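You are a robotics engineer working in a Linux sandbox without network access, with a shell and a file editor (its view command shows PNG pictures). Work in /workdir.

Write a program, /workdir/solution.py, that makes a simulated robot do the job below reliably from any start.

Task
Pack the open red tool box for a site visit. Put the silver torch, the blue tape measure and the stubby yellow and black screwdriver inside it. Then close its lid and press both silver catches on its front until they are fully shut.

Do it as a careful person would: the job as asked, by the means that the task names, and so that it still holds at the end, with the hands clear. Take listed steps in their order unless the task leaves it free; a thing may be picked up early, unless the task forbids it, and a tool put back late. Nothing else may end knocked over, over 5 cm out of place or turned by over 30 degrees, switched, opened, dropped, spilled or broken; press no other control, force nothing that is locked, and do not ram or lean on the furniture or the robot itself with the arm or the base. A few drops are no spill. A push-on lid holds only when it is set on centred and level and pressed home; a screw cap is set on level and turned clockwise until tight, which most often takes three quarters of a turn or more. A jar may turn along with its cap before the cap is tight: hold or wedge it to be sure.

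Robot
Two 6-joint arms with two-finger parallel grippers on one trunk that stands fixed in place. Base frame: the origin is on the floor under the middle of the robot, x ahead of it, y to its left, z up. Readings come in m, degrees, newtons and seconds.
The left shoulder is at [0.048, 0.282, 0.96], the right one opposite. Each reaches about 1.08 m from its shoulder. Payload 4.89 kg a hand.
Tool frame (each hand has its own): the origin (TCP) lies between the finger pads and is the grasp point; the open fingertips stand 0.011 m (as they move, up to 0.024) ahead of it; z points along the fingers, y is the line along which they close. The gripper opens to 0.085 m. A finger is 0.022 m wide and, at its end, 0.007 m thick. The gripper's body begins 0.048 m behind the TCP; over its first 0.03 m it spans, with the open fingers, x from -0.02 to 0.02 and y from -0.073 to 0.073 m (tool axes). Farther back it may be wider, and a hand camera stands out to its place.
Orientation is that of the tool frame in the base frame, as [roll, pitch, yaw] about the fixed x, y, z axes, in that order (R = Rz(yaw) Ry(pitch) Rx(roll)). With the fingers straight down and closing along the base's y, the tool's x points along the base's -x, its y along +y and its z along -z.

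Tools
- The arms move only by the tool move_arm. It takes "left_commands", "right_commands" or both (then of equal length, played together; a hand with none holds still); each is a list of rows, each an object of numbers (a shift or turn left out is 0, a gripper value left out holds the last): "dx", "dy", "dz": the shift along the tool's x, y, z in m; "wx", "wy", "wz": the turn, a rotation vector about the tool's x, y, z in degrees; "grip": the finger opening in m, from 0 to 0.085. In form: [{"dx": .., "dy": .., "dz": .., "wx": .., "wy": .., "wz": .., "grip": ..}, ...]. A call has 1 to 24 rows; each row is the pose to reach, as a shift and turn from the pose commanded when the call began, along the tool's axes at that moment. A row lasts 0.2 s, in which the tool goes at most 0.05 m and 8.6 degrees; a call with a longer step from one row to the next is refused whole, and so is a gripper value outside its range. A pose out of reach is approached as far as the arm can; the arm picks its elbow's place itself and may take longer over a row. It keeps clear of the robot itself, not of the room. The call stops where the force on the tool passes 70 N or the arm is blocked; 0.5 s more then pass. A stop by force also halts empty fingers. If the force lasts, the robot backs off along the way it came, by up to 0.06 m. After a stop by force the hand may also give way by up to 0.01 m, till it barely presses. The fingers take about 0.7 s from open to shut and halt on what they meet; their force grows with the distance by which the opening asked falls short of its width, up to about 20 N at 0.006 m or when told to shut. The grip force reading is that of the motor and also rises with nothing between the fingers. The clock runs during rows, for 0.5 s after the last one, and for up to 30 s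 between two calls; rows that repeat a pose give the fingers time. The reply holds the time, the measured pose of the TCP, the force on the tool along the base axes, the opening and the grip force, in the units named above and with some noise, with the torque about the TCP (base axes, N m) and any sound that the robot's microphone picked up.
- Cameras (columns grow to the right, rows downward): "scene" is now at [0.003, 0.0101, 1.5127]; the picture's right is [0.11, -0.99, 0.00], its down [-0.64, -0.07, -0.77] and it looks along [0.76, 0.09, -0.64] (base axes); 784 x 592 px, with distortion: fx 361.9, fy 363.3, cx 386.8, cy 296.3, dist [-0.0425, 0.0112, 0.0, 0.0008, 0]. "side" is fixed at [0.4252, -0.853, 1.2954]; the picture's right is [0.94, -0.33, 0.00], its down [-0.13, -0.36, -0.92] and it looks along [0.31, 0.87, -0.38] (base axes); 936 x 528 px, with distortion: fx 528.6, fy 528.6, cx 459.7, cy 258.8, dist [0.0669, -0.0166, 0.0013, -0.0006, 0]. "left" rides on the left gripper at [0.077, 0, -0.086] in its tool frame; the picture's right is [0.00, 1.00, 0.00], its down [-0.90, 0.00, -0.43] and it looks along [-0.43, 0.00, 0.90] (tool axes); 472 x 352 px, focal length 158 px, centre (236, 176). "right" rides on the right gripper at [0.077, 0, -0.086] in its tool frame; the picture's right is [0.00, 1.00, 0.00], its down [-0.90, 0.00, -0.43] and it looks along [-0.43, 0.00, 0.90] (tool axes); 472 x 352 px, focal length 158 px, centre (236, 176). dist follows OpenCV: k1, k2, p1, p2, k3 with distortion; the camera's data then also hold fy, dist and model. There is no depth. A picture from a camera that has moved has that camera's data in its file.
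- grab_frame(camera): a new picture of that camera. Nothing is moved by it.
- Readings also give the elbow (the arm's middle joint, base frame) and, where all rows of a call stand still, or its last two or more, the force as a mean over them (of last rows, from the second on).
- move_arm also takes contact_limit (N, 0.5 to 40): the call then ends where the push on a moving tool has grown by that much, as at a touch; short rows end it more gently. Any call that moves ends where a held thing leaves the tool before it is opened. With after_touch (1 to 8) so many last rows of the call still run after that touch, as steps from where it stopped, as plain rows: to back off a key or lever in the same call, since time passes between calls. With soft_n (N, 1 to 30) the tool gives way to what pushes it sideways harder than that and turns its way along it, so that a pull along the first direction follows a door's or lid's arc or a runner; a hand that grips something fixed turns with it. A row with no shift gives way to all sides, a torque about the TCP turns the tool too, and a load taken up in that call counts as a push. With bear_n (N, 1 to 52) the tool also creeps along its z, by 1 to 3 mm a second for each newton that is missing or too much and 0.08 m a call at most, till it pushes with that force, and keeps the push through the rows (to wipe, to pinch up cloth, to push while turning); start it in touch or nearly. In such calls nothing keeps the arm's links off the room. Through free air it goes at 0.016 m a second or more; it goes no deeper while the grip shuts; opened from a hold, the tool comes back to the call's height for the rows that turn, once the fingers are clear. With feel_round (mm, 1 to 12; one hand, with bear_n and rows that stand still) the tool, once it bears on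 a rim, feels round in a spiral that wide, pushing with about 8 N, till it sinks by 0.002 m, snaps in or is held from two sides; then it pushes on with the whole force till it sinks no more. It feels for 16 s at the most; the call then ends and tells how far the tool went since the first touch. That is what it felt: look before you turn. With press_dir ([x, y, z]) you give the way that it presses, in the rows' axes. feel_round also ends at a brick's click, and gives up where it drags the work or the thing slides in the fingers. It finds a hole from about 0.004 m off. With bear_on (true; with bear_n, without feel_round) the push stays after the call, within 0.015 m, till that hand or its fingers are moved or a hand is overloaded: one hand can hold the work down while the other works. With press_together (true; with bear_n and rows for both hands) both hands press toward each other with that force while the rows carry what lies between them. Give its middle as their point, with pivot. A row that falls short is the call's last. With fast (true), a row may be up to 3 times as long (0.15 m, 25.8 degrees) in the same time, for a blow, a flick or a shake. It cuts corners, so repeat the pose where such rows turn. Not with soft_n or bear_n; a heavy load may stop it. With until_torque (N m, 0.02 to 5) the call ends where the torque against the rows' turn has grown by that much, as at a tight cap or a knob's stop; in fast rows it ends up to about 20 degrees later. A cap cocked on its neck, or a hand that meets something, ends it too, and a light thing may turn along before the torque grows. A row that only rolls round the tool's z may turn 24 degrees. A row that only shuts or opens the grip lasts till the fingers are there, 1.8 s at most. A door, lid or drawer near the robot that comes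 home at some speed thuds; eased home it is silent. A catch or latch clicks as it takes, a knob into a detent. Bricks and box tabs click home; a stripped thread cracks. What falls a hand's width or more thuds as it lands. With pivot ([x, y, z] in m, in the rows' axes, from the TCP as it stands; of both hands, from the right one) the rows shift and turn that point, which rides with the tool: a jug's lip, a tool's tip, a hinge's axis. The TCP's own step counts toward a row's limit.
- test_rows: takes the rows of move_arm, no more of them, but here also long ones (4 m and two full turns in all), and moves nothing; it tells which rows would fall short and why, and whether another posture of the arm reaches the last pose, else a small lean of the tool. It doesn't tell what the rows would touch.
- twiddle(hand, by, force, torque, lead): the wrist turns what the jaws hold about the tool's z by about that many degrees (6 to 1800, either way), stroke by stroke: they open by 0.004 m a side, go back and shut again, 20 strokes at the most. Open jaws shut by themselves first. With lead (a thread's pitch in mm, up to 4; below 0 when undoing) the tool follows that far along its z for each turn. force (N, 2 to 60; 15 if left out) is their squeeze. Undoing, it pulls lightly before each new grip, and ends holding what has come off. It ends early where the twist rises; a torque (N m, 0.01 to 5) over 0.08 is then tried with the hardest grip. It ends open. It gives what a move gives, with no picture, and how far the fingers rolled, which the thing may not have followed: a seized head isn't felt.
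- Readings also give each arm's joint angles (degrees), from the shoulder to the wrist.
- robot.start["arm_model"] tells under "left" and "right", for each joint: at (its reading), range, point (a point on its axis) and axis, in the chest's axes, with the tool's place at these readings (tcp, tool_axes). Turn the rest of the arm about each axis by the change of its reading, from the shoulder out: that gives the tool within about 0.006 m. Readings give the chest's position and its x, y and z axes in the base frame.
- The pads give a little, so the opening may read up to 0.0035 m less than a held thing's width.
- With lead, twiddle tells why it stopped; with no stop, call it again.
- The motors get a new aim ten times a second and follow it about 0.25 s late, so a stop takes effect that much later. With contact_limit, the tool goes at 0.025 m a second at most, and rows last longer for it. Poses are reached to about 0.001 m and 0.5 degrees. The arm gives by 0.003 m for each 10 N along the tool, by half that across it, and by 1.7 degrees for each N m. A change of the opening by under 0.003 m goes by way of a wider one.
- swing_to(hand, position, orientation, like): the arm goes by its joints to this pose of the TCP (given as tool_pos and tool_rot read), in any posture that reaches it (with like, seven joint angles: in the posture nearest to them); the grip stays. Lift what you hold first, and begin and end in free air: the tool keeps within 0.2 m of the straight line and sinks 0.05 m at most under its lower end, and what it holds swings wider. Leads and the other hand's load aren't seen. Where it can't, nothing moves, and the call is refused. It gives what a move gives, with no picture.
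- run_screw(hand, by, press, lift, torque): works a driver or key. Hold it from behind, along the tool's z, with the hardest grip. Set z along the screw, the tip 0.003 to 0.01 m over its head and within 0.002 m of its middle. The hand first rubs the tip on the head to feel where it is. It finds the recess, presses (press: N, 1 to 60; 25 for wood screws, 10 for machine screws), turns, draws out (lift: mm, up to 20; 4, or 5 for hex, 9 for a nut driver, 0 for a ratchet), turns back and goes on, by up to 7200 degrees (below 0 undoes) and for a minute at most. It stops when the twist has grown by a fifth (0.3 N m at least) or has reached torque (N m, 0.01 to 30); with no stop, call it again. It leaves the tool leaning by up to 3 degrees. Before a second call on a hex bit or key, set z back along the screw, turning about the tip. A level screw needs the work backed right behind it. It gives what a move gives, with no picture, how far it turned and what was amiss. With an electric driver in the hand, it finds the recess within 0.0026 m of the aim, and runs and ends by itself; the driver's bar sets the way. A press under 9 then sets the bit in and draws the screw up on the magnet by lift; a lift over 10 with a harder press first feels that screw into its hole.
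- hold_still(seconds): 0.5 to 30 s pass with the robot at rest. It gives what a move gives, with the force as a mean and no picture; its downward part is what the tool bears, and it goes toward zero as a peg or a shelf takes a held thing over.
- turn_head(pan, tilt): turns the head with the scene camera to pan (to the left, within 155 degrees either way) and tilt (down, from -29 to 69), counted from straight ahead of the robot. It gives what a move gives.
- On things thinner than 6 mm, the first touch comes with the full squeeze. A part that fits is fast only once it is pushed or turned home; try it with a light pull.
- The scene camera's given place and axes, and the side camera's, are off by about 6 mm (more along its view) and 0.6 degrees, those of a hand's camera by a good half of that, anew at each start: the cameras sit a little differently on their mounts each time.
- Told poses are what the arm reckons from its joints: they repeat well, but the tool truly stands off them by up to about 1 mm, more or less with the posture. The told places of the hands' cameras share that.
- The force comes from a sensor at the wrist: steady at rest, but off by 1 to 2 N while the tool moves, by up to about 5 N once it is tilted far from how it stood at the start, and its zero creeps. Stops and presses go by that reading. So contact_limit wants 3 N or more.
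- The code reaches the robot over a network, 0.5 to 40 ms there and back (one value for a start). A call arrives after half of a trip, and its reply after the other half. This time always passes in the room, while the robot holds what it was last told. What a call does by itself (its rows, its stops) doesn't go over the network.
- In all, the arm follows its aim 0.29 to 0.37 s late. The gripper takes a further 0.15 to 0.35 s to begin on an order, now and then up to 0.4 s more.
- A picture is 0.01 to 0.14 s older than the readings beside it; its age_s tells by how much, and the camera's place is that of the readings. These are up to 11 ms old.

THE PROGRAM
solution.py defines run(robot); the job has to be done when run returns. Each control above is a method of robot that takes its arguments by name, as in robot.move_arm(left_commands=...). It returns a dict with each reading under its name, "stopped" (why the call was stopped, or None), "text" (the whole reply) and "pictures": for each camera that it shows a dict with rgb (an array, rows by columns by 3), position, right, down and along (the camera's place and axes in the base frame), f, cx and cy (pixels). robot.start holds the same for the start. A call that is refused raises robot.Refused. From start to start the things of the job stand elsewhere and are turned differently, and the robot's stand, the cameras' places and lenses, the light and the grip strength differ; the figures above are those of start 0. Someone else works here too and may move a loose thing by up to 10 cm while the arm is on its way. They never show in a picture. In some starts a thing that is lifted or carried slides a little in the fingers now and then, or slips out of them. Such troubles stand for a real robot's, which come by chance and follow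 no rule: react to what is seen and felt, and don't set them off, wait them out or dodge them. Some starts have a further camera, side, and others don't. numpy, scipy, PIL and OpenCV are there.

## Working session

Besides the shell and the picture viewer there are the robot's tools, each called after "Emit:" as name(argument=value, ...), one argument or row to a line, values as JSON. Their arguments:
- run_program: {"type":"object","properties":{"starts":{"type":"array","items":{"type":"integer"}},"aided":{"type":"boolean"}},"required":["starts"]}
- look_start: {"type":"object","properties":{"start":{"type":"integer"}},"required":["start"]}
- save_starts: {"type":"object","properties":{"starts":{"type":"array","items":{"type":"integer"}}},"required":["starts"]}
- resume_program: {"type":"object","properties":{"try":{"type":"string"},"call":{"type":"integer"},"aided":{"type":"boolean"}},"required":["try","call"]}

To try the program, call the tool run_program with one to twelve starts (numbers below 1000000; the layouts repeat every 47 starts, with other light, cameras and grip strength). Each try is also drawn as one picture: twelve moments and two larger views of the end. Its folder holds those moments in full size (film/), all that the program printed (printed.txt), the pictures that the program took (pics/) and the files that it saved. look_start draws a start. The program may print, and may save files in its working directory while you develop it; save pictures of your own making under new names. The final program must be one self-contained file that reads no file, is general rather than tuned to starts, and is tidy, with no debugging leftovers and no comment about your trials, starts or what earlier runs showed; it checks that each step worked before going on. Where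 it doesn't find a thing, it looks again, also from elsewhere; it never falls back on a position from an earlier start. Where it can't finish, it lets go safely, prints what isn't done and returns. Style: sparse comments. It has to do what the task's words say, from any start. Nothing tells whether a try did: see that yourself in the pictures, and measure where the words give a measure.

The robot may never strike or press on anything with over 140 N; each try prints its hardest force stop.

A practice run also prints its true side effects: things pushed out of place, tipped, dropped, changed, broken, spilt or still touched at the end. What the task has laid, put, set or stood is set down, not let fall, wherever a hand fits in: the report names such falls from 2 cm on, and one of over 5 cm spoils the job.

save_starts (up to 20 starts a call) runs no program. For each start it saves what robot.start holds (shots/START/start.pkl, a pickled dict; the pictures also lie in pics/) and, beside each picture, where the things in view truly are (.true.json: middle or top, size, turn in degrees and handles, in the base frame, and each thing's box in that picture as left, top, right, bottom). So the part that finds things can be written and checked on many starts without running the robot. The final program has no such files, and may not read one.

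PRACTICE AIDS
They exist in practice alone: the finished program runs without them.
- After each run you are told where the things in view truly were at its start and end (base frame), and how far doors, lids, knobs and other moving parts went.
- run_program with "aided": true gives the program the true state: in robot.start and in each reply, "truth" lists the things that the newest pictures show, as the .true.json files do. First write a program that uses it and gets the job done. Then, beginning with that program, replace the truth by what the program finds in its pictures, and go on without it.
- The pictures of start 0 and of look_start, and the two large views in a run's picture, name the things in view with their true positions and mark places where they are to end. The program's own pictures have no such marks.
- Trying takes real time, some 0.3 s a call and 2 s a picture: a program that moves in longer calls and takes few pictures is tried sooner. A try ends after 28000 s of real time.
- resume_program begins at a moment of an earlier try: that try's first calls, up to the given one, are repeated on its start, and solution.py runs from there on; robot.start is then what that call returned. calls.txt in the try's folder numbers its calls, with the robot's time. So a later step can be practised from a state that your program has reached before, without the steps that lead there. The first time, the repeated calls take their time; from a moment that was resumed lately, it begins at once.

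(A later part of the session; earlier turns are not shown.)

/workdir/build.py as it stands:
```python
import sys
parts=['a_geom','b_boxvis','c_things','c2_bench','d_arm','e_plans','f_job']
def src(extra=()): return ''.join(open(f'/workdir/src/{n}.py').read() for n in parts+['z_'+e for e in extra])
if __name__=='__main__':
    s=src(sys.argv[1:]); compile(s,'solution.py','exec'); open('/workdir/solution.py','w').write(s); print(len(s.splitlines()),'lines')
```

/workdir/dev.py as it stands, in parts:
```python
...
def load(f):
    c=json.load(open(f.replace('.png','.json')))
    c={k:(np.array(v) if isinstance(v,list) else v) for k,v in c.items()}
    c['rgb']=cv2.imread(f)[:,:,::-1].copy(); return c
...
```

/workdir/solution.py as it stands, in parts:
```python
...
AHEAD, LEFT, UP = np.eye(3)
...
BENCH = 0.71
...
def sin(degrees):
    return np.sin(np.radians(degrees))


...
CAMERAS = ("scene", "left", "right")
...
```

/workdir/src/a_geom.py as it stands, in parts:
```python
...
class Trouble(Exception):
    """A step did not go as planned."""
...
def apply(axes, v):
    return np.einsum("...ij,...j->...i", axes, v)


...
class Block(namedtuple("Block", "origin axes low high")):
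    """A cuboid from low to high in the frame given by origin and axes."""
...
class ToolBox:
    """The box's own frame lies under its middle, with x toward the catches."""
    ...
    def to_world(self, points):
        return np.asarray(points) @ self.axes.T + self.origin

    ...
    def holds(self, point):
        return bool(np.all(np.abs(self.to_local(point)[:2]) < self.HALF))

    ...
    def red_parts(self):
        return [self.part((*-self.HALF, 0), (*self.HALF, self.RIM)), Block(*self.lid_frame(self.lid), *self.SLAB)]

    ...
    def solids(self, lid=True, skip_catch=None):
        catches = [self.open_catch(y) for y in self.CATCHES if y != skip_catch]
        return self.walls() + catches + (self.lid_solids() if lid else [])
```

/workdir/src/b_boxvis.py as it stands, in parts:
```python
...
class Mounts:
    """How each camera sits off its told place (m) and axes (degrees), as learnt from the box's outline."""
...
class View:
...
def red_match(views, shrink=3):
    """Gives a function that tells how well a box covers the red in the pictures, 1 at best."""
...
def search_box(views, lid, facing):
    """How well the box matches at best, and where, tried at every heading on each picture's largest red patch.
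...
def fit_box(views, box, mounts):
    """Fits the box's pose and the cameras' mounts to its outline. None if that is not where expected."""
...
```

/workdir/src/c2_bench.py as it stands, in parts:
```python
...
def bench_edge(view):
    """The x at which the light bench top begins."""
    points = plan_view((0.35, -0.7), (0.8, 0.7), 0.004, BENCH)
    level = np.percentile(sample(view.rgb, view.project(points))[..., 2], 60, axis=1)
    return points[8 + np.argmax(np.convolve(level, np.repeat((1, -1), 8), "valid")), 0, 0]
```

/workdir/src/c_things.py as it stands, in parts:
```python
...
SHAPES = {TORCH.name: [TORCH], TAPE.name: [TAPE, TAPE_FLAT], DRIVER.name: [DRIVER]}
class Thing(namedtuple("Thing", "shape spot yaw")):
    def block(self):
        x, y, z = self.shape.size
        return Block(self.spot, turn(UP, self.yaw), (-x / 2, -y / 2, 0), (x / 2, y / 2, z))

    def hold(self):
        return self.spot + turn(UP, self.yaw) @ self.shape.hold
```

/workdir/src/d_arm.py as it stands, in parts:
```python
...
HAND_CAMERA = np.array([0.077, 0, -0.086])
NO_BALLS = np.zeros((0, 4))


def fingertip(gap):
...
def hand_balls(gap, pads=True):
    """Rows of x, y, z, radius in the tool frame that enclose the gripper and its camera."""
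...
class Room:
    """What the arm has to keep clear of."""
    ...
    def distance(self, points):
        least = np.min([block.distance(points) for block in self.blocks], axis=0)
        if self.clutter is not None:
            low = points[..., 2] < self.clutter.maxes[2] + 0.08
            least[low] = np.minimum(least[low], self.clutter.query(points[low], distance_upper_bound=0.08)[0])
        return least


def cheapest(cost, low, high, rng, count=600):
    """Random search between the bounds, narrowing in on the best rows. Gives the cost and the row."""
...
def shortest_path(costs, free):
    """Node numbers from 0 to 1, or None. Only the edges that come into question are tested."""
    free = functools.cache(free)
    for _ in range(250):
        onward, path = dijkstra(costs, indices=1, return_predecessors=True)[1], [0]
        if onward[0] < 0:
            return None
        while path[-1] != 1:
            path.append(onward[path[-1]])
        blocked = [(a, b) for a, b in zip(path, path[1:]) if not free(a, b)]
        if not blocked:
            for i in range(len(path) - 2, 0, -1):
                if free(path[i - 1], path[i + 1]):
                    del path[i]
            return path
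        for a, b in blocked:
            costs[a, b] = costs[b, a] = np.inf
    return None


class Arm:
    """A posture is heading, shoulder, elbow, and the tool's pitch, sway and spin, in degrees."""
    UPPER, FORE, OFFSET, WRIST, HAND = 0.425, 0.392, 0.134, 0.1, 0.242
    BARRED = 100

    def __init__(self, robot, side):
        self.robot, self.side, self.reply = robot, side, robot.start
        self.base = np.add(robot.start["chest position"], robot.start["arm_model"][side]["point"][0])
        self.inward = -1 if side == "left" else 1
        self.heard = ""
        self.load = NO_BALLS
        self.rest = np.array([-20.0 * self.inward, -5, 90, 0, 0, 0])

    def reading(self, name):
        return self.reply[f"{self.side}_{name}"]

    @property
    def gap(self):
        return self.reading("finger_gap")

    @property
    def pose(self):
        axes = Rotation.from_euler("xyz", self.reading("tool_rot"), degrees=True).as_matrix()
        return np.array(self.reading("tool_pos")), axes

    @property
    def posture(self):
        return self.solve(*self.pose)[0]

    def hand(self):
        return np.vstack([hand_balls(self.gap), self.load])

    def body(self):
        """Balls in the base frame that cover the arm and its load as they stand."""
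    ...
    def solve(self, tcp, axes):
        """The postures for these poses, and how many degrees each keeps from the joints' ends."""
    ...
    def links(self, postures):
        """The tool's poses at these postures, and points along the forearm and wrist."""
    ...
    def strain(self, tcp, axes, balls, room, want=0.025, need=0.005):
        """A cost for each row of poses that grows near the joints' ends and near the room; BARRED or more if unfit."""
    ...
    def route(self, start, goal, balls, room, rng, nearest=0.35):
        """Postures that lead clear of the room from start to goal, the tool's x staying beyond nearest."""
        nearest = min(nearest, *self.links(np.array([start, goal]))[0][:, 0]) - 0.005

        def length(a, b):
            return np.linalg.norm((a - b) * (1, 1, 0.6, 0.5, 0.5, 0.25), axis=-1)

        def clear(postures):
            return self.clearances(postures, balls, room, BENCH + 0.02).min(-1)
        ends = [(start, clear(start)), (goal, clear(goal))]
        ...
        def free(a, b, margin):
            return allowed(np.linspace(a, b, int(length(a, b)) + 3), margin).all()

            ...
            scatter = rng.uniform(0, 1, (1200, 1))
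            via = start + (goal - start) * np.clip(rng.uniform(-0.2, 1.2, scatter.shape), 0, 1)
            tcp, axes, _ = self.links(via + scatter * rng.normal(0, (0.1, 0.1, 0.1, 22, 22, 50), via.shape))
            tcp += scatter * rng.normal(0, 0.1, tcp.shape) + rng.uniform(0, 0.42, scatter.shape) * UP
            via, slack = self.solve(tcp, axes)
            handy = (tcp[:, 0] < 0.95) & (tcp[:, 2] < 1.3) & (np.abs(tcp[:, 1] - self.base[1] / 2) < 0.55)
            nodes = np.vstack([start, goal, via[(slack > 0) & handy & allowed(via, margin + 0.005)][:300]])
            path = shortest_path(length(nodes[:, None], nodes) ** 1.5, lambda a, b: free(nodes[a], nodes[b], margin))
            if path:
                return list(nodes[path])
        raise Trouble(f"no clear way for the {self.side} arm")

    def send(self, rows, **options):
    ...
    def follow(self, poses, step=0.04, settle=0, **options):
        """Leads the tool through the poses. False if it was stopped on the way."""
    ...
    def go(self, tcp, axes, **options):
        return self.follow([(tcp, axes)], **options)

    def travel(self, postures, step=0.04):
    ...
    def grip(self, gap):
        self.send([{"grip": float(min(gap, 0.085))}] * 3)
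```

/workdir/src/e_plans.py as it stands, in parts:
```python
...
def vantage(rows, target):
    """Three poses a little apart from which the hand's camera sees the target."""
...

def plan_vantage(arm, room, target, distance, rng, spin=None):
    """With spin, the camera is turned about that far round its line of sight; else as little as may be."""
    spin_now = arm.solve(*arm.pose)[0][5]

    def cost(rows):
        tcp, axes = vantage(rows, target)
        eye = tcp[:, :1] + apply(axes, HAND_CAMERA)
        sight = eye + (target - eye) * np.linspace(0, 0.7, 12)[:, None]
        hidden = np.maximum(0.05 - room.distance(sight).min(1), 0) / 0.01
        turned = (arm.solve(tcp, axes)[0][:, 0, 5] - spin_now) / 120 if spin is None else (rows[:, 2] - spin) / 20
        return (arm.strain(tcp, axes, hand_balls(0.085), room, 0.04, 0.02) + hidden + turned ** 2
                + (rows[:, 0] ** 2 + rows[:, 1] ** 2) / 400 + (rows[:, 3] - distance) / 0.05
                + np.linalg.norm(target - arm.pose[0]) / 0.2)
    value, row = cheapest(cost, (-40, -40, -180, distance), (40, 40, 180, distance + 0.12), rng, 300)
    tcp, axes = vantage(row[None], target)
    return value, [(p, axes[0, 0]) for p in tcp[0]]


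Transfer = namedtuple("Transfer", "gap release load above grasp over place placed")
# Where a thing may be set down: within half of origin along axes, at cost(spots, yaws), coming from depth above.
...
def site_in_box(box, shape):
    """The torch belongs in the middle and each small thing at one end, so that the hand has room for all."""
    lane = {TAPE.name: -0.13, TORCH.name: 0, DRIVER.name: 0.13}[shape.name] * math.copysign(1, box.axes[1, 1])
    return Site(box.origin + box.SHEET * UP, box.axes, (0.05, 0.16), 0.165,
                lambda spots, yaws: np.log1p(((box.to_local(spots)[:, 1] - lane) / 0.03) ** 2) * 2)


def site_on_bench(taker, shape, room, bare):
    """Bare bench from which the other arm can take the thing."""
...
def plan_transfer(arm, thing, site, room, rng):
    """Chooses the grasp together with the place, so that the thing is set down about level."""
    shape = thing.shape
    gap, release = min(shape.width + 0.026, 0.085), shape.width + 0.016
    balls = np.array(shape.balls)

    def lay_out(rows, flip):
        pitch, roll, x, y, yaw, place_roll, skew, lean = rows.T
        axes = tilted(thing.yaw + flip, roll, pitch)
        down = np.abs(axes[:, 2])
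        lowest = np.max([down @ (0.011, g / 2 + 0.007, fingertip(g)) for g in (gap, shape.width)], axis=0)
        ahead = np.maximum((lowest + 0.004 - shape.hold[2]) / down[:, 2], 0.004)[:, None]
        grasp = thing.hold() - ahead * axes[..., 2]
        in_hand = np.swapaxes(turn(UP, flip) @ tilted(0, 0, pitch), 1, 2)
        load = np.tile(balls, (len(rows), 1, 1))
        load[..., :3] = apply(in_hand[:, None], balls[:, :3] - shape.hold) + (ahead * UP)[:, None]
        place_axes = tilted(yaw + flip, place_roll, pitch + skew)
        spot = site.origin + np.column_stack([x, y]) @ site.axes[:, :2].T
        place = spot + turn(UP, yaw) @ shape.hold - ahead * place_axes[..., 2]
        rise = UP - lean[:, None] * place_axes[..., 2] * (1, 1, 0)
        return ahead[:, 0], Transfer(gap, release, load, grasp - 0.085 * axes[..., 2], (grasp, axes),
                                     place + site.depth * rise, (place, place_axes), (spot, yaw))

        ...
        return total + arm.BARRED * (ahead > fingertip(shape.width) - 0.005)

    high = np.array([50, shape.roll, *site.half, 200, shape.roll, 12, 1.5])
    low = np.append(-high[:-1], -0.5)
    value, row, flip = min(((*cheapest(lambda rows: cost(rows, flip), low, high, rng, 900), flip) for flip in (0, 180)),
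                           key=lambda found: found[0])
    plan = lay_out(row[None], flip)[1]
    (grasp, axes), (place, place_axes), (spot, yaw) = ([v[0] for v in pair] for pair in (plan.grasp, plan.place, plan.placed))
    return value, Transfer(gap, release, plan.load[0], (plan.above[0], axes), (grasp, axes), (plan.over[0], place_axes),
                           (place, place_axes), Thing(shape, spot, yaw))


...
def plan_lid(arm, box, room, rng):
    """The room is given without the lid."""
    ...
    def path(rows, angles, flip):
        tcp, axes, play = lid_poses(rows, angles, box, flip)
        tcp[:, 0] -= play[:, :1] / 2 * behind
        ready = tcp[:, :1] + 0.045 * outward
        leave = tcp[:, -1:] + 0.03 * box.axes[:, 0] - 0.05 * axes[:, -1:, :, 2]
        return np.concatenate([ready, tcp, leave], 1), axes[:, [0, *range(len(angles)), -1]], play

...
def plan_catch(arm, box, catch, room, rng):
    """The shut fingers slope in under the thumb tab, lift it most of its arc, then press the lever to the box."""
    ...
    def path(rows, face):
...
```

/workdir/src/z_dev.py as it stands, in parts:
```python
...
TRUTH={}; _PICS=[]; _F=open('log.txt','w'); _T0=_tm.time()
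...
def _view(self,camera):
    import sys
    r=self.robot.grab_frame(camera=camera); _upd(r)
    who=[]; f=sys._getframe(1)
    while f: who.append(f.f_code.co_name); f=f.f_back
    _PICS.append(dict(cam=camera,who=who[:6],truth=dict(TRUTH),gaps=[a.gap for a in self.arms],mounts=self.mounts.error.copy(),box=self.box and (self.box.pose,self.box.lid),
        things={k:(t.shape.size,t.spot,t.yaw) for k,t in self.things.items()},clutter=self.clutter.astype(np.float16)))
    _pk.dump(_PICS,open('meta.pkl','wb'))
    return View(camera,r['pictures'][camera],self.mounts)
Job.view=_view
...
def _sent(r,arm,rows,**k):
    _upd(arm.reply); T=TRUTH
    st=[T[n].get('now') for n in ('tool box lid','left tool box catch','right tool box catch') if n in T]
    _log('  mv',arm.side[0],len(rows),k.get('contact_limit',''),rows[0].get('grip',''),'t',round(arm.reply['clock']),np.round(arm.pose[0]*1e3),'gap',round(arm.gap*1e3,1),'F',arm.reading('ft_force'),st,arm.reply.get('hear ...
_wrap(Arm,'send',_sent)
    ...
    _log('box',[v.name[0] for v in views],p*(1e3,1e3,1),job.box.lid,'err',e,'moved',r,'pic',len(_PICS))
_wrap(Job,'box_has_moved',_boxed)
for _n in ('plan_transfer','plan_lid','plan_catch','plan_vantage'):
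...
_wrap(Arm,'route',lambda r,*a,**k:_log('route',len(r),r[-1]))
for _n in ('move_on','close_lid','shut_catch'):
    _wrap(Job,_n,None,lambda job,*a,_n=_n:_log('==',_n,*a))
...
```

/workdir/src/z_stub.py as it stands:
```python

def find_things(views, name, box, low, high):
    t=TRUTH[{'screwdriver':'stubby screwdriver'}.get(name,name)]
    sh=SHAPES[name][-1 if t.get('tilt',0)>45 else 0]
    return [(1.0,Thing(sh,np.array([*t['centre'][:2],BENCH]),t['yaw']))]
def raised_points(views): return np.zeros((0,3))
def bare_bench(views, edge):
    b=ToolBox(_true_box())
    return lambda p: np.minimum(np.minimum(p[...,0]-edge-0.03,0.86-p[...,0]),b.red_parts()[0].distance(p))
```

```bash
cd /workdir && export OMP_NUM_THREADS=1 && python3 - <<'E'
p='src/d_arm.py'; s=open(p).read()
s=s.replace('''            if path:
                return list(nodes[path])
''','''            if path:
                return tighten(list(nodes[path]), lambda a, b: free(a, b, margin))
            nearest -= 0.04
''')
s=s.replace('''        if not blocked:
            for i in range(len(path) - 2, 0, -1):
                if free(path[i - 1], path[i + 1]):
                    del path[i]
            return path
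''','''        if not blocked:
            return path
''')
s=s.replace('''class Arm:''','''def tighten(path, free):
    """Drops the corners of a path, or draws them in, as far as it stays free."""
    for pull in (0.5, 0.3, 0.15):
        for i in range(len(path) - 2, 0, -1):
            before, corner, after = path[i - 1:i + 2]
            corner = corner + pull * ((before + after) / 2 - corner)
            if free(before, after):
                del path[i]
            elif free(before, corner) and free(corner, after):
                path[i] = corner
    return path


class Arm:''')
s=s.replace("the tool's x staying beyond nearest.","with the tool's x beyond nearest if it may be.")
open(p,'w').write(s)
E
cat > src/f_job.py <<'E'
# ---------------------------------------------------------------- the job

class Job:
    def __init__(self, robot):
        self.robot = robot
        self.arms = [Arm(robot, "left"), Arm(robot, "right")]
        self.mounts = Mounts()
        self.rng = np.random.default_rng(0)
        self.box = None
        self.edge = None
        self.things = {}
        self.clutter = np.zeros((0, 3))
        self.packed = set()
        self.shut_catches = set()

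    def other(self, arm):
        return self.arms[arm is self.arms[0]]

    def not_done(self):
        left = [f"pack the {name}" for name in SHAPES if name not in self.packed]
        left += ["close the lid"] * (self.box is None or self.box.lid > 0)
        return left + [f"shut catch {i + 1}" for i, y in enumerate(ToolBox.CATCHES) if y not in self.shut_catches]

    # Moving about

    def room(self, arm, without=None, **parts):
        idle = self.other(arm)
        blocks = [Block(*idle.links(idle.rest)[:2], (-0.08, -0.08, -0.32), (0.11, 0.08, 0.025))]
        blocks += [thing.block() for name, thing in self.things.items() if name != without]
        return Room(blocks + (self.box.solids(**parts) if self.box else []), self.clutter)

    def move(self, arm, posture):
        arm.travel(arm.route(arm.posture, posture, arm.hand(), self.room(arm), self.rng))

    def park(self, arm):
        if np.abs(arm.posture - arm.rest).max() > 3:
            self.move(arm, arm.rest)

    def reach(self, arm, pose):
        self.park(self.other(arm))
        self.move(arm, arm.solve(*pose)[0])

    def best_plan(self, what, planner):
        (cost, plan), arm = min(((planner(arm), arm) for arm in self.arms), key=lambda option: option[0][0])
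        if cost >= Arm.BARRED:
            raise Trouble(f"found no safe way to {what}")
        return arm, plan

    # Looking

    def view(self, camera):
        picture = self.robot.grab_frame(camera=camera)["pictures"][camera]
        return View(camera, picture, self.mounts, np.vstack([arm.body() for arm in self.arms]))

    def wide_views(self):
        for arm in self.arms:
            self.park(arm)
        return [self.view(camera) for camera in CAMERAS]

    def close_views(self, target):
        arm, poses = self.best_plan("look there", lambda arm: plan_vantage(arm, self.room(arm), target, self.rng))
        self.reach(arm, poses[0])
        if arm.gap < 0.08:
            arm.grip(0.085)
        views = [self.view(arm.side)]
        for pose in poses[1:]:
            arm.go(*pose, settle=1)
            views.append(self.view(arm.side))
        return views

    def find_box(self, views):
        """Brings the box's pose up to date. True if it has moved."""
        before = self.box
        lid, facing = (before.lid, before.pose[2]) if before else (ToolBox.LID_OPEN, 0)
        value, box = search_box(views, lid, facing)
        if value < 0.4 or (before and red_match(views)(before) > value - 0.1):
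            box = before
        if box is None:
            raise Trouble("the tool box is not in sight")
        self.box = fit_box(views, box, self.mounts) or box
        return before is None or np.abs((self.box.pose - before.pose) / (0.006, 0.006, 2)).max() > 1

    def check_box(self, arm):
        if self.find_box([self.view("scene"), self.view(arm.side)]):
            raise Trouble("the tool box has moved")

    def look_at(self, target):
        """Takes in what lies round the target from close by. Gives the names of the things seen there."""
        views = self.close_views(target)
        self.find_box(views + [self.view("scene")])
        seen = set()
        for name in SHAPES if self.box.lid else ():
            found = find_things(views, name, self.box, target[:2] - 0.2, target[:2] + 0.2)
            if found and found[0][0] > SURE:
                self.things[name] = found[0][1]
                seen.add(name)
        elsewhere = np.linalg.norm(self.clutter[:, :2] - target[:2], axis=1) > 0.1
        points = np.vstack([self.clutter[elsewhere], raised_points(views)])
        known = Room(self.box.red_parts() + self.box.solids() + [thing.block() for thing in self.things.values()], [])
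        self.clutter = points[known.distance(points) > 0.02]
        return seen

    def survey(self):
        """Notes the likeliest place of each thing not yet known, and gives all likely spots."""
        views = self.wide_views()
        self.find_box(views)
        self.edge = self.edge or bench_edge(views[0])
        spots = {}
        for name in SHAPES:
            found = find_things(views, name, self.box, (self.edge, -0.85), (1.05, 0.85))
            spots[name] = [thing.spot for _, thing in found]
            if found:
                self.things.setdefault(name, found[0][1])
        return spots

    def leads(self, name):
        if name in self.things:
            yield self.things.pop(name).spot
        spots = self.survey()[name]
        self.things.pop(name, None)
        yield from spots
        yield self.box.origin
        for y in (-0.55, -0.3, 0, 0.3, 0.55):
            yield np.array([self.edge + 0.15, y, BENCH])

    def seek(self, name):
        for spot in self.leads(name):
            try:
                if name in self.look_at(spot):
                    return self.things[name]
            except Trouble as trouble:
                print(trouble)
        raise Trouble(f"the {name} is nowhere to be seen")

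    # Packing

    def choose_transfer(self, thing):
        """Into the box if that is easy; else first to a spot on the bench for the other arm."""
        shape = thing.shape
        site = site_in_box(self.box, shape)
        rooms = {arm: self.room(arm, without=shape.name) for arm in self.arms}
        options = []
        nearer, farther = sorted(self.arms, key=lambda arm: np.linalg.norm(arm.base - thing.spot))
        for arm in (nearer, farther):
            cost, plan = plan_transfer(arm, thing, site, rooms[arm], self.rng)
            if cost < 7:
                return arm, plan
            options.append((cost, arm, plan))
        bare = bare_bench([self.view("scene"), self.view(farther.side)], self.edge)
        first, plan = plan_transfer(nearer, thing, site_on_bench(farther, shape, rooms[farther], bare), rooms[nearer], self.rng)
        second, _ = plan_transfer(farther, plan.placed, site, rooms[farther], self.rng)
        options.append((first + second + 5, nearer, plan))
        cost, arm, plan = min(options, key=lambda option: option[0])
        if cost >= Arm.BARRED:
            raise Trouble(f"found no safe way to move the {shape.name}")
        return arm, plan

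    def glance(self, arm, thing, spread):
        """The thing as the hand's camera shows it now, near where it was, or None."""
        spot = thing.spot[:2]
        found = find_things([self.view(arm.side)], thing.shape.name, self.box, spot - spread, spot + spread)
        return found[0][1] if found and found[0][0] > SURE else None

    def pick_up(self, arm, thing, plan):
        name = thing.shape.name
        arm.grip(plan.gap)
        self.reach(arm, plan.above)
        now = self.glance(arm, thing, 0.03)
        if not now or np.linalg.norm(now.hold() - thing.hold()) > 0.012 or abs(sin(now.yaw - thing.yaw)) > 0.25:
            raise Trouble(f"the {name} has moved")
        tcp, axes = plan.grasp
        tcp = tcp + now.hold() - thing.hold()
        arm.go(tcp, axes, step=0.005, contact_limit=6)
        if np.linalg.norm(arm.pose[0] - tcp) > 0.004:
            arm.go(*plan.above)
            raise Trouble(f"the fingers met something above the {name}")
        arm.grip(0)
        if abs(arm.gap - thing.shape.width) > 0.008:
            arm.grip(plan.gap)
            arm.go(*plan.above)
            raise Trouble(f"the grip missed the {name}")
        arm.load = plan.load

    def set_down(self, arm, over, place):
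        tcp, axes = place
        rise = (over[0] - tcp) / (over[0] - tcp)[2]
        if arm.go(tcp + 0.025 * rise, axes, step=0.01, contact_limit=7):
            arm.go(tcp - 0.01 * rise, axes, step=0.0025, contact_limit=5)
        if arm.holding and 0.008 < arm.pose[0][2] - tcp[2] < 0.06:
            arm.go(tcp, axes, step=0.0025, contact_limit=8)
        if not arm.holding:
            raise Trouble("the load slipped out")
        if arm.pose[0][2] - tcp[2] > 0.035:
            arm.go(*over, step=0.02)
            raise Trouble("the load met something on its way down")
        arm.release()
        arm.go(*over, step=0.03, settle=1)

    def let_go(self, arm):
        """Lowers what the hand still holds till it rests on something, and opens."""
        tcp, axes = arm.pose
        if arm.holding:
            arm.go(tcp + (BENCH + 0.015 - tcp[2]) * UP, axes, step=0.005, contact_limit=5)
            arm.release()
            arm.go(tcp, axes)
        arm.load = NO_BALLS

    def transfer(self, thing):
        name = thing.shape.name
        arm, plan = self.choose_transfer(thing)

        def way(start, goal):
            balls = np.vstack([hand_balls(thing.shape.width), plan.load])
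            return arm.route(arm.solve(*start)[0], arm.solve(*goal)[0], balls, self.room(arm, name), self.rng, self.edge + 0.06)
        outward = way(plan.above, plan.over)
        self.pick_up(arm, thing, plan)
        try:
            if not arm.go(*plan.above, step=0.02) or not arm.holding:
                raise Trouble("the load slipped out")
            arm.travel(outward, 0.03)
            self.check_box(arm)
            self.set_down(arm, plan.over, plan.place)
        except Trouble:
            arm.grip(0)
            if arm.holding:
                arm.travel(way(arm.pose, plan.above), 0.03)
                self.set_down(arm, plan.above, plan.grasp)
            raise
        finally:
            self.let_go(arm)
            self.things[name] = thing._replace(spot=np.append(arm.pose[0][:2], BENCH))
        self.things[name] = self.glance(arm, plan.placed, 0.06) or plan.placed

    def pack(self):
        setbacks = dict.fromkeys(SHAPES, 0)
        while len(self.packed) < len(SHAPES):
            name = min((name for name in SHAPES if name not in self.packed), key=lambda name: int(setbacks[name]))
            if setbacks[name] >= 6:
                raise Trouble(f"gave up on the {name}")
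            try:
                thing = self.seek(name)
                if not self.box.holds(thing.spot):
                    self.transfer(thing)
                if self.box.holds(self.things[name].spot):
                    self.packed.add(name)
                setbacks[name] += 0.4
            except Trouble as trouble:
                print(trouble)
                setbacks[name] += 1

    # Closing

    def close_lid(self):
        arm, plan = self.best_plan("close the lid", lambda arm: plan_lid(arm, self.box, self.room(arm, lid=False), self.rng))
        arm.grip(plan.gap + 0.02)
        self.reach(arm, plan.ready)
        self.check_box(arm)
        if not arm.go(*plan.swing[0], step=0.005, contact_limit=5):
            arm.go(*plan.ready)
            raise Trouble("the fingers met the lid")
        arm.grip(plan.gap)
        if arm.follow(plan.swing[1:]):
            arm.follow(plan.land, contact_limit=6)
        arm.go(*plan.leave, step=0.01)
        self.box = ToolBox(self.box.pose, 0)
        self.look_at(self.box.to_world((0.1, 0, 0.04)))

    def shut_catch(self, y):
        arm, plan = self.best_plan("shut a catch", lambda arm: plan_catch(arm, self.box, y, self.room(arm, skip_catch=y), self.rng))
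        arm.grip(0)
        self.reach(arm, plan.ready)
        self.check_box(arm)
        arm.heard = ""
        if arm.follow(plan.lift, step=0.005, contact_limit=5):
            arm.go(plan.home[0] - 0.003 * self.box.axes[:, 0], plan.home[1], step=0.001, contact_limit=4)
        arm.follow(plan.leave, step=0.02)
        if "click" not in arm.heard:
            raise Trouble("the catch did not click")
        self.shut_catches.add(y)

    def persist(self, step, *arguments):
        for _ in range(3):
            try:
                return step(*arguments)
            except Trouble as trouble:
                print(trouble)
        return step(*arguments)

    def do(self):
        self.survey()
        self.pack()
        self.look_at(self.box.origin)
        self.persist(self.close_lid)
        for y in ToolBox.CATCHES:
            self.persist(self.shut_catch, y)


def run(robot):
    job = Job(robot)
    try:
        job.do()
    except (Trouble, robot.Refused) as trouble:
        print(trouble)
    for arm in job.arms:
        job.park(arm)
    print("Not done: " + ", ".join(job.not_done()) if job.not_done() else "Done.")
E
python3 - <<'E'
p='src/d_arm.py'; s=open(p).read()
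s=s.rstrip()+'''

    def release(self):
        self.grip(self.gap + RELEASE)
        self.load = NO_BALLS


'''
s=s.replace('''    @property
    def pose(self):''','''    @property
    def holding(self):
        return len(self.load) > 0 and self.gap > 0.004

    @property
    def pose(self):''')
s=s.replace("NO_BALLS = np.zeros((0, 4))\n","NO_BALLS = np.zeros((0, 4))\nRELEASE = 0.016\n")
open(p,'w').write(s)
p='src/e_plans.py'; s=open(p).read()
s=s.replace("    gap, release = min(shape.width + 0.026, 0.085), shape.width + 0.016\n","    gap, release = min(shape.width + 0.026, 0.085), shape.width + RELEASE\n")
s=s.replace('"gap release load above','"gap load above').replace("Transfer(gap, release, load,","Transfer(gap, load,").replace("Transfer(gap, release, plan.load[0]","Transfer(gap, plan.load[0]")
i=s.index("def plan_vantage"); j=s.index("Transfer = namedtuple")
s=s[:i]+'''def plan_vantage(arm, room, target, rng, distance=0.32):
    spin_now = arm.posture[5]

    def cost(rows):
        tcp, axes = vantage(rows, target)
        eye = tcp[:, :1] + apply(axes, HAND_CAMERA)
        sight = eye + (target - eye) * np.linspace(0, 0.7, 12)[:, None]
        hidden = np.maximum(0.05 - room.distance(sight).min(1), 0) / 0.01
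        turned = (arm.solve(tcp, axes)[0][:, 0, 5] - spin_now) / 120
        return (arm.strain(tcp, axes, hand_balls(0.085), room, 0.04, 0.02) + hidden + turned ** 2
                + (rows[:, 0] ** 2 + rows[:, 1] ** 2) / 400 + (rows[:, 3] - distance) / 0.05)
    value, row = cheapest(cost, (-40, -40, -180, distance), (40, 40, 180, distance + 0.12), rng, 300)
    tcp, axes = vantage(row[None], target)
    return value + np.linalg.norm(target - arm.base) / 0.1, [(p, axes[0, 0]) for p in tcp[0]]


'''+s[j:]
open(p,'w').write(s)
p='src/z_stub.py'; s=open(p).read()
s=s.replace("def find_things(views, name, box, low, high):\n    t=TRUTH[{'screwdriver':'stubby screwdriver'}.get(name,name)]\n","SURE=0.5\ndef find_things(views, name, box, low, high):\n    t=TRUTH.get({'screwdriver':'stubby screwdriver'}.get(name,name))\n    if not t or t['centre'][2]<0.7 or np.any(np.array(t['centre'][:2])<np.array(low)-.02) or np.any(np.array(t['centre'][:2])>high): return []\n")
open(p,'w').write(s)
p='src/z_dev.py'; s=open(p).read()
s=s.replace("    _PICS.append(dict(cam=camera,","    B=np.vstack([arm.body() for arm in self.arms])\n    _PICS.append(dict(cam=camera,balls=B,edge=self.edge,")
s=s.replace("r['pictures'][camera],self.mounts)","r['pictures'][camera],self.mounts,B)").replace("'box_has_moved'","'find_box'").replace("'move_on'","'seek'")
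s=s.replace("arm.reply['stopped'] or '')","(arm.reply['stopped'] or '')[:75])")
open(p,'w').write(s)
E
python3 build.py stub dev
```

```text
1188 lines
```

Emit:
run_program(
  starts=[1,5,13,15],
  aided=true,
)

```text
start 1: the program ran to its end; ended at 359 s after 186 calls; force stops 0; side effects: none; picture: runs/007_start1/film.png
truly, at the start (base frame, m): torch middle [0.704, -0.285, 0.732], turned -143.0 degrees; tool box middle [0.706, -0.001, 0.777], turned 174.0 degrees; tape measure middle [0.588, -0.315, 0.743], turned 94.0 degrees; stubby screwdriver middle [0.731, 0.545, 0.726], turned 117.0 degrees; tool box lid middle [0.691, -0.151, 0.942], turned to 105.0 degrees (shut 0.0, open 105.0); left tool box catch middle [0.838, 0.123, 0.812], turned to 70.0 degrees (shut 0.0, open 70.0); right tool box catch middle [0.599, 0.146, 0.812], turned to 70.0 degrees (shut 0.0, open 70.0)
truly, at the end (base frame, m): torch middle [0.704, -0.01, 0.736], turned 13.0 degrees; tool box middle [0.706, -0.001, 0.777], turned 174.0 degrees; tape measure middle [0.844, 0.012, 0.747], turned -142.0 degrees; stubby screwdriver middle [0.581, 0.015, 0.723], turned 19.0 degrees; tool box lid middle [0.705, -0.007, 0.859], turned to -0.0 degrees (shut 0.0, open 105.0); left tool box catch middle [0.836, 0.098, 0.843], turned to 0.0 degrees (shut 0.0, open 70.0); right tool box catch middle [0.597, 0.121, 0.843], turned to 0.0 degrees (shut 0.0, open 70.0)
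truly, parts that move: tool box lid turns from 0 (shut) to 105 (open) degrees: 105 at the start, -0 to 105 on the way, -0 at the end; left tool box catch turns from 0 (shut) to 70 (open) degrees: 70 at the start, -0 to 70 on the way, 0 at the end; right tool box catch turns from 0 (shut) to 70 (open) degrees: 70 at the start, -0 to 70 on the way, 0 at the end; vice handle turns from 0 (shut) to -360 (open) degrees: -0.7 at the start, -0.7 to -0.7 on the way, -0.7 at the end; sliding vice jaw slides from -78 (shut) to 32 (open) mm: 0 at the start, 0 to 0 on the way, 0 at the end; emergency stop button slides from 0 (shut) to 8 (open) mm: 0 at the start, 0 to 0 on the way, 0 at the end; spindle collet turns from 0 (shut) to 360 (open) degrees: 0 at the start, 0 to 0 on the way, 0 at the end; speed dial turns from 0 (shut) to 260 (open) degrees: 0 at the start, 0 to 0 on the way, 0 at the end
the grip missed the screwdriver
Done.

start 5: the program ran to its end; ended at 259 s after 135 calls; force stops 0; side effects: none; picture: runs/007_start5/film.png
truly, at the start (base frame, m): torch middle [0.799, -0.259, 0.732], turned -176.0 degrees; tool box middle [0.853, 0.1, 0.777], turned -90.0 degrees; tape measure middle [0.841, -0.343, 0.743], turned 99.0 degrees; stubby screwdriver middle [0.773, 0.495, 0.726], turned -133.0 degrees; tool box lid middle [1.004, 0.1, 0.942], turned to 105.0 degrees (shut 0.0, open 105.0); left tool box catch middle [0.717, 0.22, 0.812], turned to 70.0 degrees (shut 0.0, open 70.0); right tool box catch middle [0.717, -0.02, 0.812], turned to 70.0 degrees (shut 0.0, open 70.0)
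truly, at the end (base frame, m): torch middle [0.866, 0.099, 0.735], turned 51.0 degrees; tool box middle [0.853, 0.1, 0.777], turned -90.0 degrees; tape measure middle [0.88, -0.023, 0.747], turned -40.0 degrees; stubby screwdriver middle [0.852, 0.231, 0.73], turned 124.0 degrees; tool box lid middle [0.859, 0.1, 0.859], turned to -0.0 degrees (shut 0.0, open 105.0); left tool box catch middle [0.742, 0.22, 0.843], turned to 0.0 degrees (shut 0.0, open 70.0); right tool box catch middle [0.742, -0.02, 0.843], turned to 0.0 degrees (shut 0.0, open 70.0)
truly, parts that move: tool box lid turns from 0 (shut) to 105 (open) degrees: 105 at the start, -0 to 105 on the way, -0 at the end; left tool box catch turns from 0 (shut) to 70 (open) degrees: 70 at the start, -0 to 70 on the way, 0 at the end; right tool box catch turns from 0 (shut) to 70 (open) degrees: 70 at the start, -0 to 70 on the way, 0 at the end; vice handle turns from 0 (shut) to -360 (open) degrees: -0.7 at the start, -0.7 to -0.7 on the way, -0.7 at the end; sliding vice jaw slides from -78 (shut) to 32 (open) mm: 0 at the start, 0 to 0 on the way, 0 at the end; emergency stop button slides from 0 (shut) to 8 (open) mm: 0 at the start, 0 to 0 on the way, 0 at the end; speed dial turns from 0 (shut) to 260 (open) degrees: 0 at the start, 0 to 0 on the way, 0 at the end; run switch turns from 0 (shut) to 70 (open) degrees: 0 at the start, 0 to 0 on the way, 0 at the end
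the load slipped out
Done.

start 13: the program ran to its end; ended at 254 s after 185 calls; force stops 0; side effects: none; picture: runs/007_start13/film.png
truly, at the start (base frame, m): torch middle [0.77, -0.248, 0.732], turned 113.0 degrees; tool box middle [0.765, 0.054, 0.777], turned 2.0 degrees; tape measure middle [0.748, -0.555, 0.743], turned 122.0 degrees; stubby screwdriver middle [0.8, 0.283, 0.726], turned -168.0 degrees; tool box lid middle [0.761, 0.205, 0.942], turned to 105.0 degrees (shut 0.0, open 105.0); left tool box catch middle [0.649, -0.085, 0.812], turned to 70.0 degrees (shut 0.0, open 70.0); right tool box catch middle [0.889, -0.079, 0.812], turned to 70.0 degrees (shut 0.0, open 70.0)
truly, at the end (base frame, m): torch middle [0.769, 0.055, 0.735], turned -155.0 degrees; tool box middle [0.765, 0.054, 0.777], turned 2.0 degrees; tape measure middle [0.739, -0.41, 0.743], turned 163.0 degrees; stubby screwdriver middle [0.726, -0.365, 0.726], turned -18.0 degrees; tool box lid middle [0.761, 0.205, 0.942], turned to 105.0 degrees (shut 0.0, open 105.0); left tool box catch middle [0.649, -0.085, 0.812], turned to 70.0 degrees (shut 0.0, open 70.0); right tool box catch middle [0.889, -0.079, 0.812], turned to 70.0 degrees (shut 0.0, open 70.0)
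truly, parts that move: tool box lid turns from 0 (shut) to 105 (open) degrees: 105 at the start, 105 to 105 on the way, 105 at the end; left tool box catch turns from 0 (shut) to 70 (open) degrees: 70 at the start, 70 to 70 on the way, 70 at the end; right tool box catch turns from 0 (shut) to 70 (open) degrees: 70 at the start, 70 to 70 on the way, 70 at the end; vice handle turns from 0 (shut) to -360 (open) degrees: -0.7 at the start, -0.7 to -0.7 on the way, -0.7 at the end; sliding vice jaw slides from -78 (shut) to 32 (open) mm: 0 at the start, 0 to 0 on the way, 0 at the end; emergency stop button slides from 0 (shut) to 8 (open) mm: 0 at the start, 0 to 0 on the way, 0 at the end; spindle collet turns from 0 (shut) to 360 (open) degrees: 0 at the start, 0 to 0 on the way, 0 at the end; speed dial turns from 0 (shut) to 260 (open) degrees: 0 at the start, 0 to 0 on the way, 0 at the end
the load slipped out
the right arm did not arrive (stopped in row 13 (right hand): the held thing left the tool; the commanded pose is now the measured one)
found no safe way to move the screwdriver
found no safe way to move the tape measure
found no safe way to move the screwdriver
found no safe way to move the tape measure
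found no safe way to move the screwdriver
found no safe way to move the tape measure
found no safe way to move the screwdriver
found no safe way to move the tape measure
found no safe way to move the screwdriver
found no safe way to move the tape measure
found no safe way to move the screwdriver
gave up on the tape measure
Not done: pack the tape measure, pack the screwdriver, close the lid, shut catch 1, shut catch 2

start 15: the program ran to its end; ended at 233 s after 136 calls; force stops 0; side effects: none; picture: runs/007_start15/film.png
truly, at the start (base frame, m): torch middle [0.664, -0.339, 0.732], turned 174.0 degrees; tool box middle [0.712, 0.232, 0.777], turned 85.0 degrees; tape measure middle [0.722, -0.424, 0.743], turned 122.0 degrees; stubby screwdriver middle [0.794, 0.654, 0.726], turned 115.0 degrees; tool box lid middle [0.562, 0.245, 0.942], turned to 105.0 degrees (shut 0.0, open 105.0); left tool box catch middle [0.837, 0.101, 0.812], turned to 70.0 degrees (shut 0.0, open 70.0); right tool box catch middle [0.858, 0.34, 0.812], turned to 70.0 degrees (shut 0.0, open 70.0)
truly, at the end (base frame, m): torch middle [0.699, 0.23, 0.736], turned -121.0 degrees; tool box middle [0.712, 0.232, 0.777], turned 85.0 degrees; tape measure middle [0.701, 0.098, 0.747], turned 63.0 degrees; stubby screwdriver middle [0.672, 0.352, 0.73], turned 133.0 degrees; tool box lid middle [0.706, 0.233, 0.859], turned to -0.0 degrees (shut 0.0, open 105.0); left tool box catch middle [0.837, 0.101, 0.812], turned to 70.0 degrees (shut 0.0, open 70.0); right tool box catch middle [0.856, 0.34, 0.822], turned to 52.7 degrees (shut 0.0, open 70.0)
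truly, parts that move: tool box lid turns from 0 (shut) to 105 (open) degrees: 105 at the start, -0 to 105 on the way, -0 at the end; left tool box catch turns from 0 (shut) to 70 (open) degrees: 70 at the start, 70 to 70 on the way, 70 at the end; right tool box catch turns from 0 (shut) to 70 (open) degrees: 70 at the start, 52.7 to 70 on the way, 52.7 at the end; vice handle turns from 0 (shut) to -360 (open) degrees: -0.7 at the start, -0.7 to -0.7 on the way, -0.7 at the end; emergency stop button slides from 0 (shut) to 8 (open) mm: 0 at the start, 0 to 0 on the way, 0 at the end; speed dial turns from 0 (shut) to 260 (open) degrees: 0 at the start, 0 to 0 on the way, 0 at the end; run switch turns from 0 (shut) to 70 (open) degrees: 0 at the start, 0 to 0 on the way, 0 at the end; sliding vice jaw slides from -78 (shut) to 32 (open) mm: 0 at the start, 0 to 0 on the way, 0 at the end
the fingers met something above the screwdriver
the catch did not click
the catch did not click
the catch did not click
the catch did not click
Not done: shut catch 1, shut catch 2
```

```bash
cd /workdir; cat > lg.sh <<'E'
#!/bin/bash
# lg.sh run pattern before after [nth]
f=runs/$1/log.txt; n=$(grep -n "$2" $f | sed -n "${5:-1}p" | cut -d: -f1); a=$((n-$3)); [ $a -lt 1 ] && a=1
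echo "--- $1 $2"; sed -n "$a,$((n+$4))p" $f | sed 's/\[105.0, 70.0, 70.0\]//; s/the force on the tool changed by as much.*/force/' | cut -c1-170
E
chmod +x lg.sh; ./lg.sh 007_start1 TROUBLE 12 40; ./lg.sh 007_start5 TROUBLE 6 12;  ./lg.sh 007_start13 TROUBLE 6 12; ./lg.sh 007_start13 TROUBLE 6 2 2
```

```text
--- 007_start1 TROUBLE
189 find tape measure ['l', 'l', 'l'] pic 43 [] ([0.844, 0.012, 0.747], -142.0, 1)
189 find screwdriver ['l', 'l', 'l'] pic 43 [(1.0, 0.033, [731.0, 545.0], 117)] ([0.731, 0.545, 0.726], 117.0, 0)
190 plan_transfer left 2.2
190 route 3 [-27.7  47.1  54.8  24.7   3.4 144.8]
191   mv l 3  0.06 t 205 [701. 534. 940.] gap 60.5 F [0.3, -0.2, -0.4]   
191 route 2 [ 29.   36.2  93.6   1.  -18.   92.1]
193   mv l 8   t 207 [729. 553. 822.] gap 60.5 F [-0.7, -0.4, -1.9]   
193 find screwdriver ['l'] pic 44 [(1.0, 0.033, [731.0, 545.0], 117)] ([0.731, 0.545, 0.726], 117.0, 0)
196   mv l 18 6  t 212 [739. 528. 739.] gap 60.5 F [-1.0, -0.4, -1.7]   
197   mv l 3  0.0 t 214 [740. 528. 739.] gap 0.0 F [-0.9, -0.9, -1.5]   
199   mv l 3  0.06 t 216 [740. 528. 739.] gap 59.5 F [-1.0, -1.1, -1.5]   
200   mv l 3   t 217 [727. 552. 820.] gap 59.5 F [-0.7, -0.9, -1.7]   
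200 TROUBLE the grip missed the screwdriver
200 == seek screwdriver
200 plan_vantage left 7.3
200 plan_vantage right 16.3
200 route 2 [13.4 31.4 80.9  0.2  8.3 88.3]
201   mv l 6   t 219 [749. 482. 935.] gap 59.5 F [-0.8, -0.4, 0.0]   
202   mv l 3  0.085 t 221 [749. 482. 934.] gap 85.1 F [-0.6, -0.2, -0.2]   
203   mv l 3   t 222 [792. 509. 936.] gap 85.1 F [-0.8, -1.0, 0.1]   
204   mv l 4   t 224 [712. 518. 940.] gap 85.1 F [0.1, -0.5, -0.3]   
206 box ['l', 'l', 'l', 's'] [706.2  -7.3  84.5] 105 err [ 1.3  1.  -0. ] moved False pic 48
206 find torch ['l', 'l', 'l'] pic 48 [] ([0.704, -0.01, 0.736], 13.0, 0)
206 find tape measure ['l', 'l', 'l'] pic 48 [] ([0.844, 0.012, 0.747], -142.0, 1)
206 find screwdriver ['l', 'l', 'l'] pic 48 [(1.0, 0.033, [641.0, 561.0], 102)] ([0.641, 0.561, 0.72], 102.0, 154)
207 plan_transfer left 1.2
207 route 3 [-24.9  36.7  73.1  19.   -6.7 137.5]
209   mv l 3  0.06 t 227 [712. 518. 940.] gap 60.5 F [0.3, -0.6, 0.1]   
209 route 2 [ 33.3  28.1 105.9   4.8 -15.1 112.1]
210   mv l 6   t 229 [639. 564. 822.] gap 60.5 F [-1.1, -0.3, -1.4]   
211 find screwdriver ['l'] pic 49 [(1.0, 0.033, [641.0, 561.0], 102)] ([0.641, 0.561, 0.72], 102.0, 154)
213   mv l 18 6  t 233 [644. 542. 739.] gap 60.5 F [-0.4, -0.6, -1.8]   
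215   mv l 3  0.0 t 235 [644. 542. 739.] gap 36.0 F [-0.2, -1.2, -1.4]   
216   mv l 5   t 236 [638. 564. 821.] gap 36.0 F [-1.2, -0.7, -2.8]   
221   mv l 23   t 242 [572.   4. 908.] gap 36.0 F [-0.9, 0.3, -0.1]   
223 box ['s', 'l'] [705.8  -7.4  84.6] 105 err [0.8 0.9 0.1] moved False pic 51
228   mv l 15 7  t 248 [567.   4. 768.] gap 36.0 F [-1.1, 0.8, -0.2]   
230   mv l 14 5  t 251 [566.   4. 745.] gap 36.0 F [-1.7, 0.6, 1.3]   stopped in row 12 (left hand): force
232   mv l 3  0.052 t 253 [566.   4. 745.] gap 52.2 F [-1.0, 0.6, 0.9]   
233   mv l 7   t 255 [573.   5. 908.] gap 52.2 F [-1.3, 0.3, 0.1]   
234 find screwdriver ['l'] pic 52 [(1.0, 0.033, [581.0, 15.0], 19)] ([0.581, 0.015, 0.723], 19.0, 154)
234 plan_vantage left 8.3
234 plan_vantage right 8.1
234 route 2 [20. -5. 90.  0.  0.  0.]
238   mv l 24   t 261 [ 530.  450. 1175.] gap 52.2 F [-0.1, -0.3, -0.7]   
238 route 4 [22.8 56.4 34.7  7.  -0.3 -1.9]
241   mv r 21   t 266 [760.  18. 935.] gap 47.6 F [-0.2, -0.2, 0.1]   
242   mv r 3  0.085 t 268 [760.  18. 935.] gap 85.1 F [-0.4, 0.0, 0.2]   
243   mv r 3   t 269 [726.  58. 937.] gap 85.1 F [0.0, -0.1, 0.0]   
245   mv r 4   t 270 [730. -23. 941.] gap 85.1 F [-0.1, 0.4, -0.2]   
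247 box ['r', 'r', 'r', 's'] [706.1  -7.8  84.5] 105 err [1.1 0.4 0. ] moved False pic 56
247 find torch ['r', 'r', 'r'] pic 56 [(1.0, 0.044, [704.0, -10.0], 13)] ([0.704, -0.01, 0.736], 13.0, 0)
247 find tape measure ['r', 'r', 'r'] pic 56 [(1.0, 0.067, [844.0, 12.0], -142)] ([0.844, 0.012, 0.747], -142.0, 1)
--- 007_start5 TROUBLE
17 route 2 [  3.4  38.1 103.  -26.3  -2.9  -2.1]
18   mv r 7   t 17 [ 756. -257.  817.] gap 55.3 F [0.8, 0.7, -1.0]   
19 find torch ['r'] pic 8 [(1.0, 0.044, [799.0, -259.0], -176)] ([0.799, -0.259, 0.732], -176.0, 0)
22   mv r 18 6  t 21 [ 794. -258.  742.] gap 55.3 F [0.3, 0.9, -0.8]   
23   mv r 3  0.0 t 23 [ 795. -258.  742.] gap 30.0 F [0.8, 0.2, 0.0]   
25   mv r 5   t 25 [ 756. -256.  817.] gap 0.0 F [0.7, 0.8, -1.2]   stopped in row 5 (right hand): the held thing left the tool; the commanded 
25 TROUBLE the load slipped out
26   mv r 3  0.0 t 27 [ 756. -256.  817.] gap 0.0 F [0.7, 0.4, -1.1]   
26 == seek tape measure
26 plan_vantage left 13.8
26 plan_vantage right 8.3
26 route 2 [-5.  57.1 33.4  5.6  0.4 14.5]
29   mv r 9   t 29 [ 893. -357.  936.] gap 0.0 F [0.4, 0.1, 0.0]   
32   mv r 3  0.085 t 32 [ 893. -357.  937.] gap 85.3 F [-0.2, -0.2, 0.1]   
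34   mv r 3   t 33 [ 897. -305.  937.] gap 85.3 F [0.4, -0.9, 0.8]   
37   mv r 4   t 34 [ 843. -366.  942.] gap 85.3 F [-0.1, -0.6, 0.2]   
40 box ['r', 'r', 'r', 's'] [859.  101.2 179.9] 105 err [-1.   1.2 -0.1] moved False pic 12
40 find torch ['r', 'r', 'r'] pic 12 [(1.0, 0.044, [794.0, -268.0], -177)] ([0.794, -0.268, 0.731], -177.0, 36)
40 find tape measure ['r', 'r', 'r'] pic 12 [(1.0, 0.067, [841.0, -343.0], 99)] ([0.841, -0.343, 0.743], 99.0, 1)
--- 007_start13 TROUBLE
17 route 2 [   3.2   42.9   78.8    0.6   -0.7 -109.8]
19   mv r 15   t 18 [ 772. -249.  823.] gap 55.3 F [0.1, -0.4, 0.4]   
20 find torch ['r'] pic 8 [(1.0, 0.044, [770.0, -248.0], 113)] ([0.77, -0.248, 0.732], 113.0, 0)
22   mv r 18 6  t 23 [ 771. -249.  737.] gap 55.3 F [0.0, -0.3, 0.1]   
23   mv r 3  0.0 t 24 [ 771. -250.  737.] gap 29.5 F [0.2, -0.3, 0.3]   
25   mv r 5   t 26 [ 771. -249.  823.] gap 0.0 F [0.4, 0.0, -0.2]   stopped in row 5 (right hand): the held thing left the tool; the commanded 
25 TROUBLE the load slipped out
26   mv r 3  0.0 t 28 [ 771. -249.  823.] gap 0.0 F [0.4, -0.1, -0.3]   
26 == seek tape measure
26 plan_vantage left 17.5
26 plan_vantage right 7.4
26 route 2 [ -14.5   29.4   85.    -2.9   -7.5 -109.8]
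28   mv r 8   t 30 [ 741. -491.  934.] gap 0.0 F [0.2, -0.2, 0.5]   
30   mv r 3  0.085 t 32 [ 741. -491.  934.] gap 85.3 F [0.2, 0.1, 0.2]   
31   mv r 3   t 33 [ 693. -510.  937.] gap 85.3 F [0.6, 0.0, 0.1]   
32   mv r 4   t 34 [ 771. -533.  940.] gap 85.3 F [0.2, -0.3, -0.7]   
35 box ['r', 'r', 'r', 's'] [765.5  59.4 271.3] 105 err [ 0.6 -1.6 -0.2] moved False pic 12
35 find torch ['r', 'r', 'r'] pic 12 [] ([0.768, -0.254, 0.731], 115.0, 36)
35 find tape measure ['r', 'r', 'r'] pic 12 [(1.0, 0.067, [748.0, -555.0], 122)] ([0.748, -0.555, 0.743], 122.0, 1)
--- 007_start13 TROUBLE
45   mv r 21   t 43 [ 745. -537.  837.] gap 58.5 F [0.4, -0.5, 0.3]   
46 find tape measure ['r'] pic 13 [(1.0, 0.067, [748.0, -555.0], 122)] ([0.748, -0.555, 0.743], 122.0, 1)
48   mv r 18 6  t 47 [ 748. -553.  754.] gap 58.5 F [0.2, -0.7, 0.4]   
49   mv r 3  0.0 t 49 [ 748. -554.  754.] gap 32.0 F [-0.5, 0.1, 0.7]   
51   mv r 5   t 50 [ 745. -538.  836.] gap 32.0 F [0.8, -0.7, -2.5]   
53   mv r 24   t 53 [ 782. -279.  892.] gap 0.0 F [-0.2, 0.4, 0.3]  thud stopped in row 13 (right hand): the held thing left the tool; the commanded
53 TROUBLE the right arm did not arrive (stopped in row 13 (right hand): the held thing left the tool; the commanded pose is now the measured one)
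54   mv r 3  0.0 t 54 [ 782. -280.  892.] gap 0.0 F [0.0, -0.1, -0.1]   
54 == seek screwdriver
```

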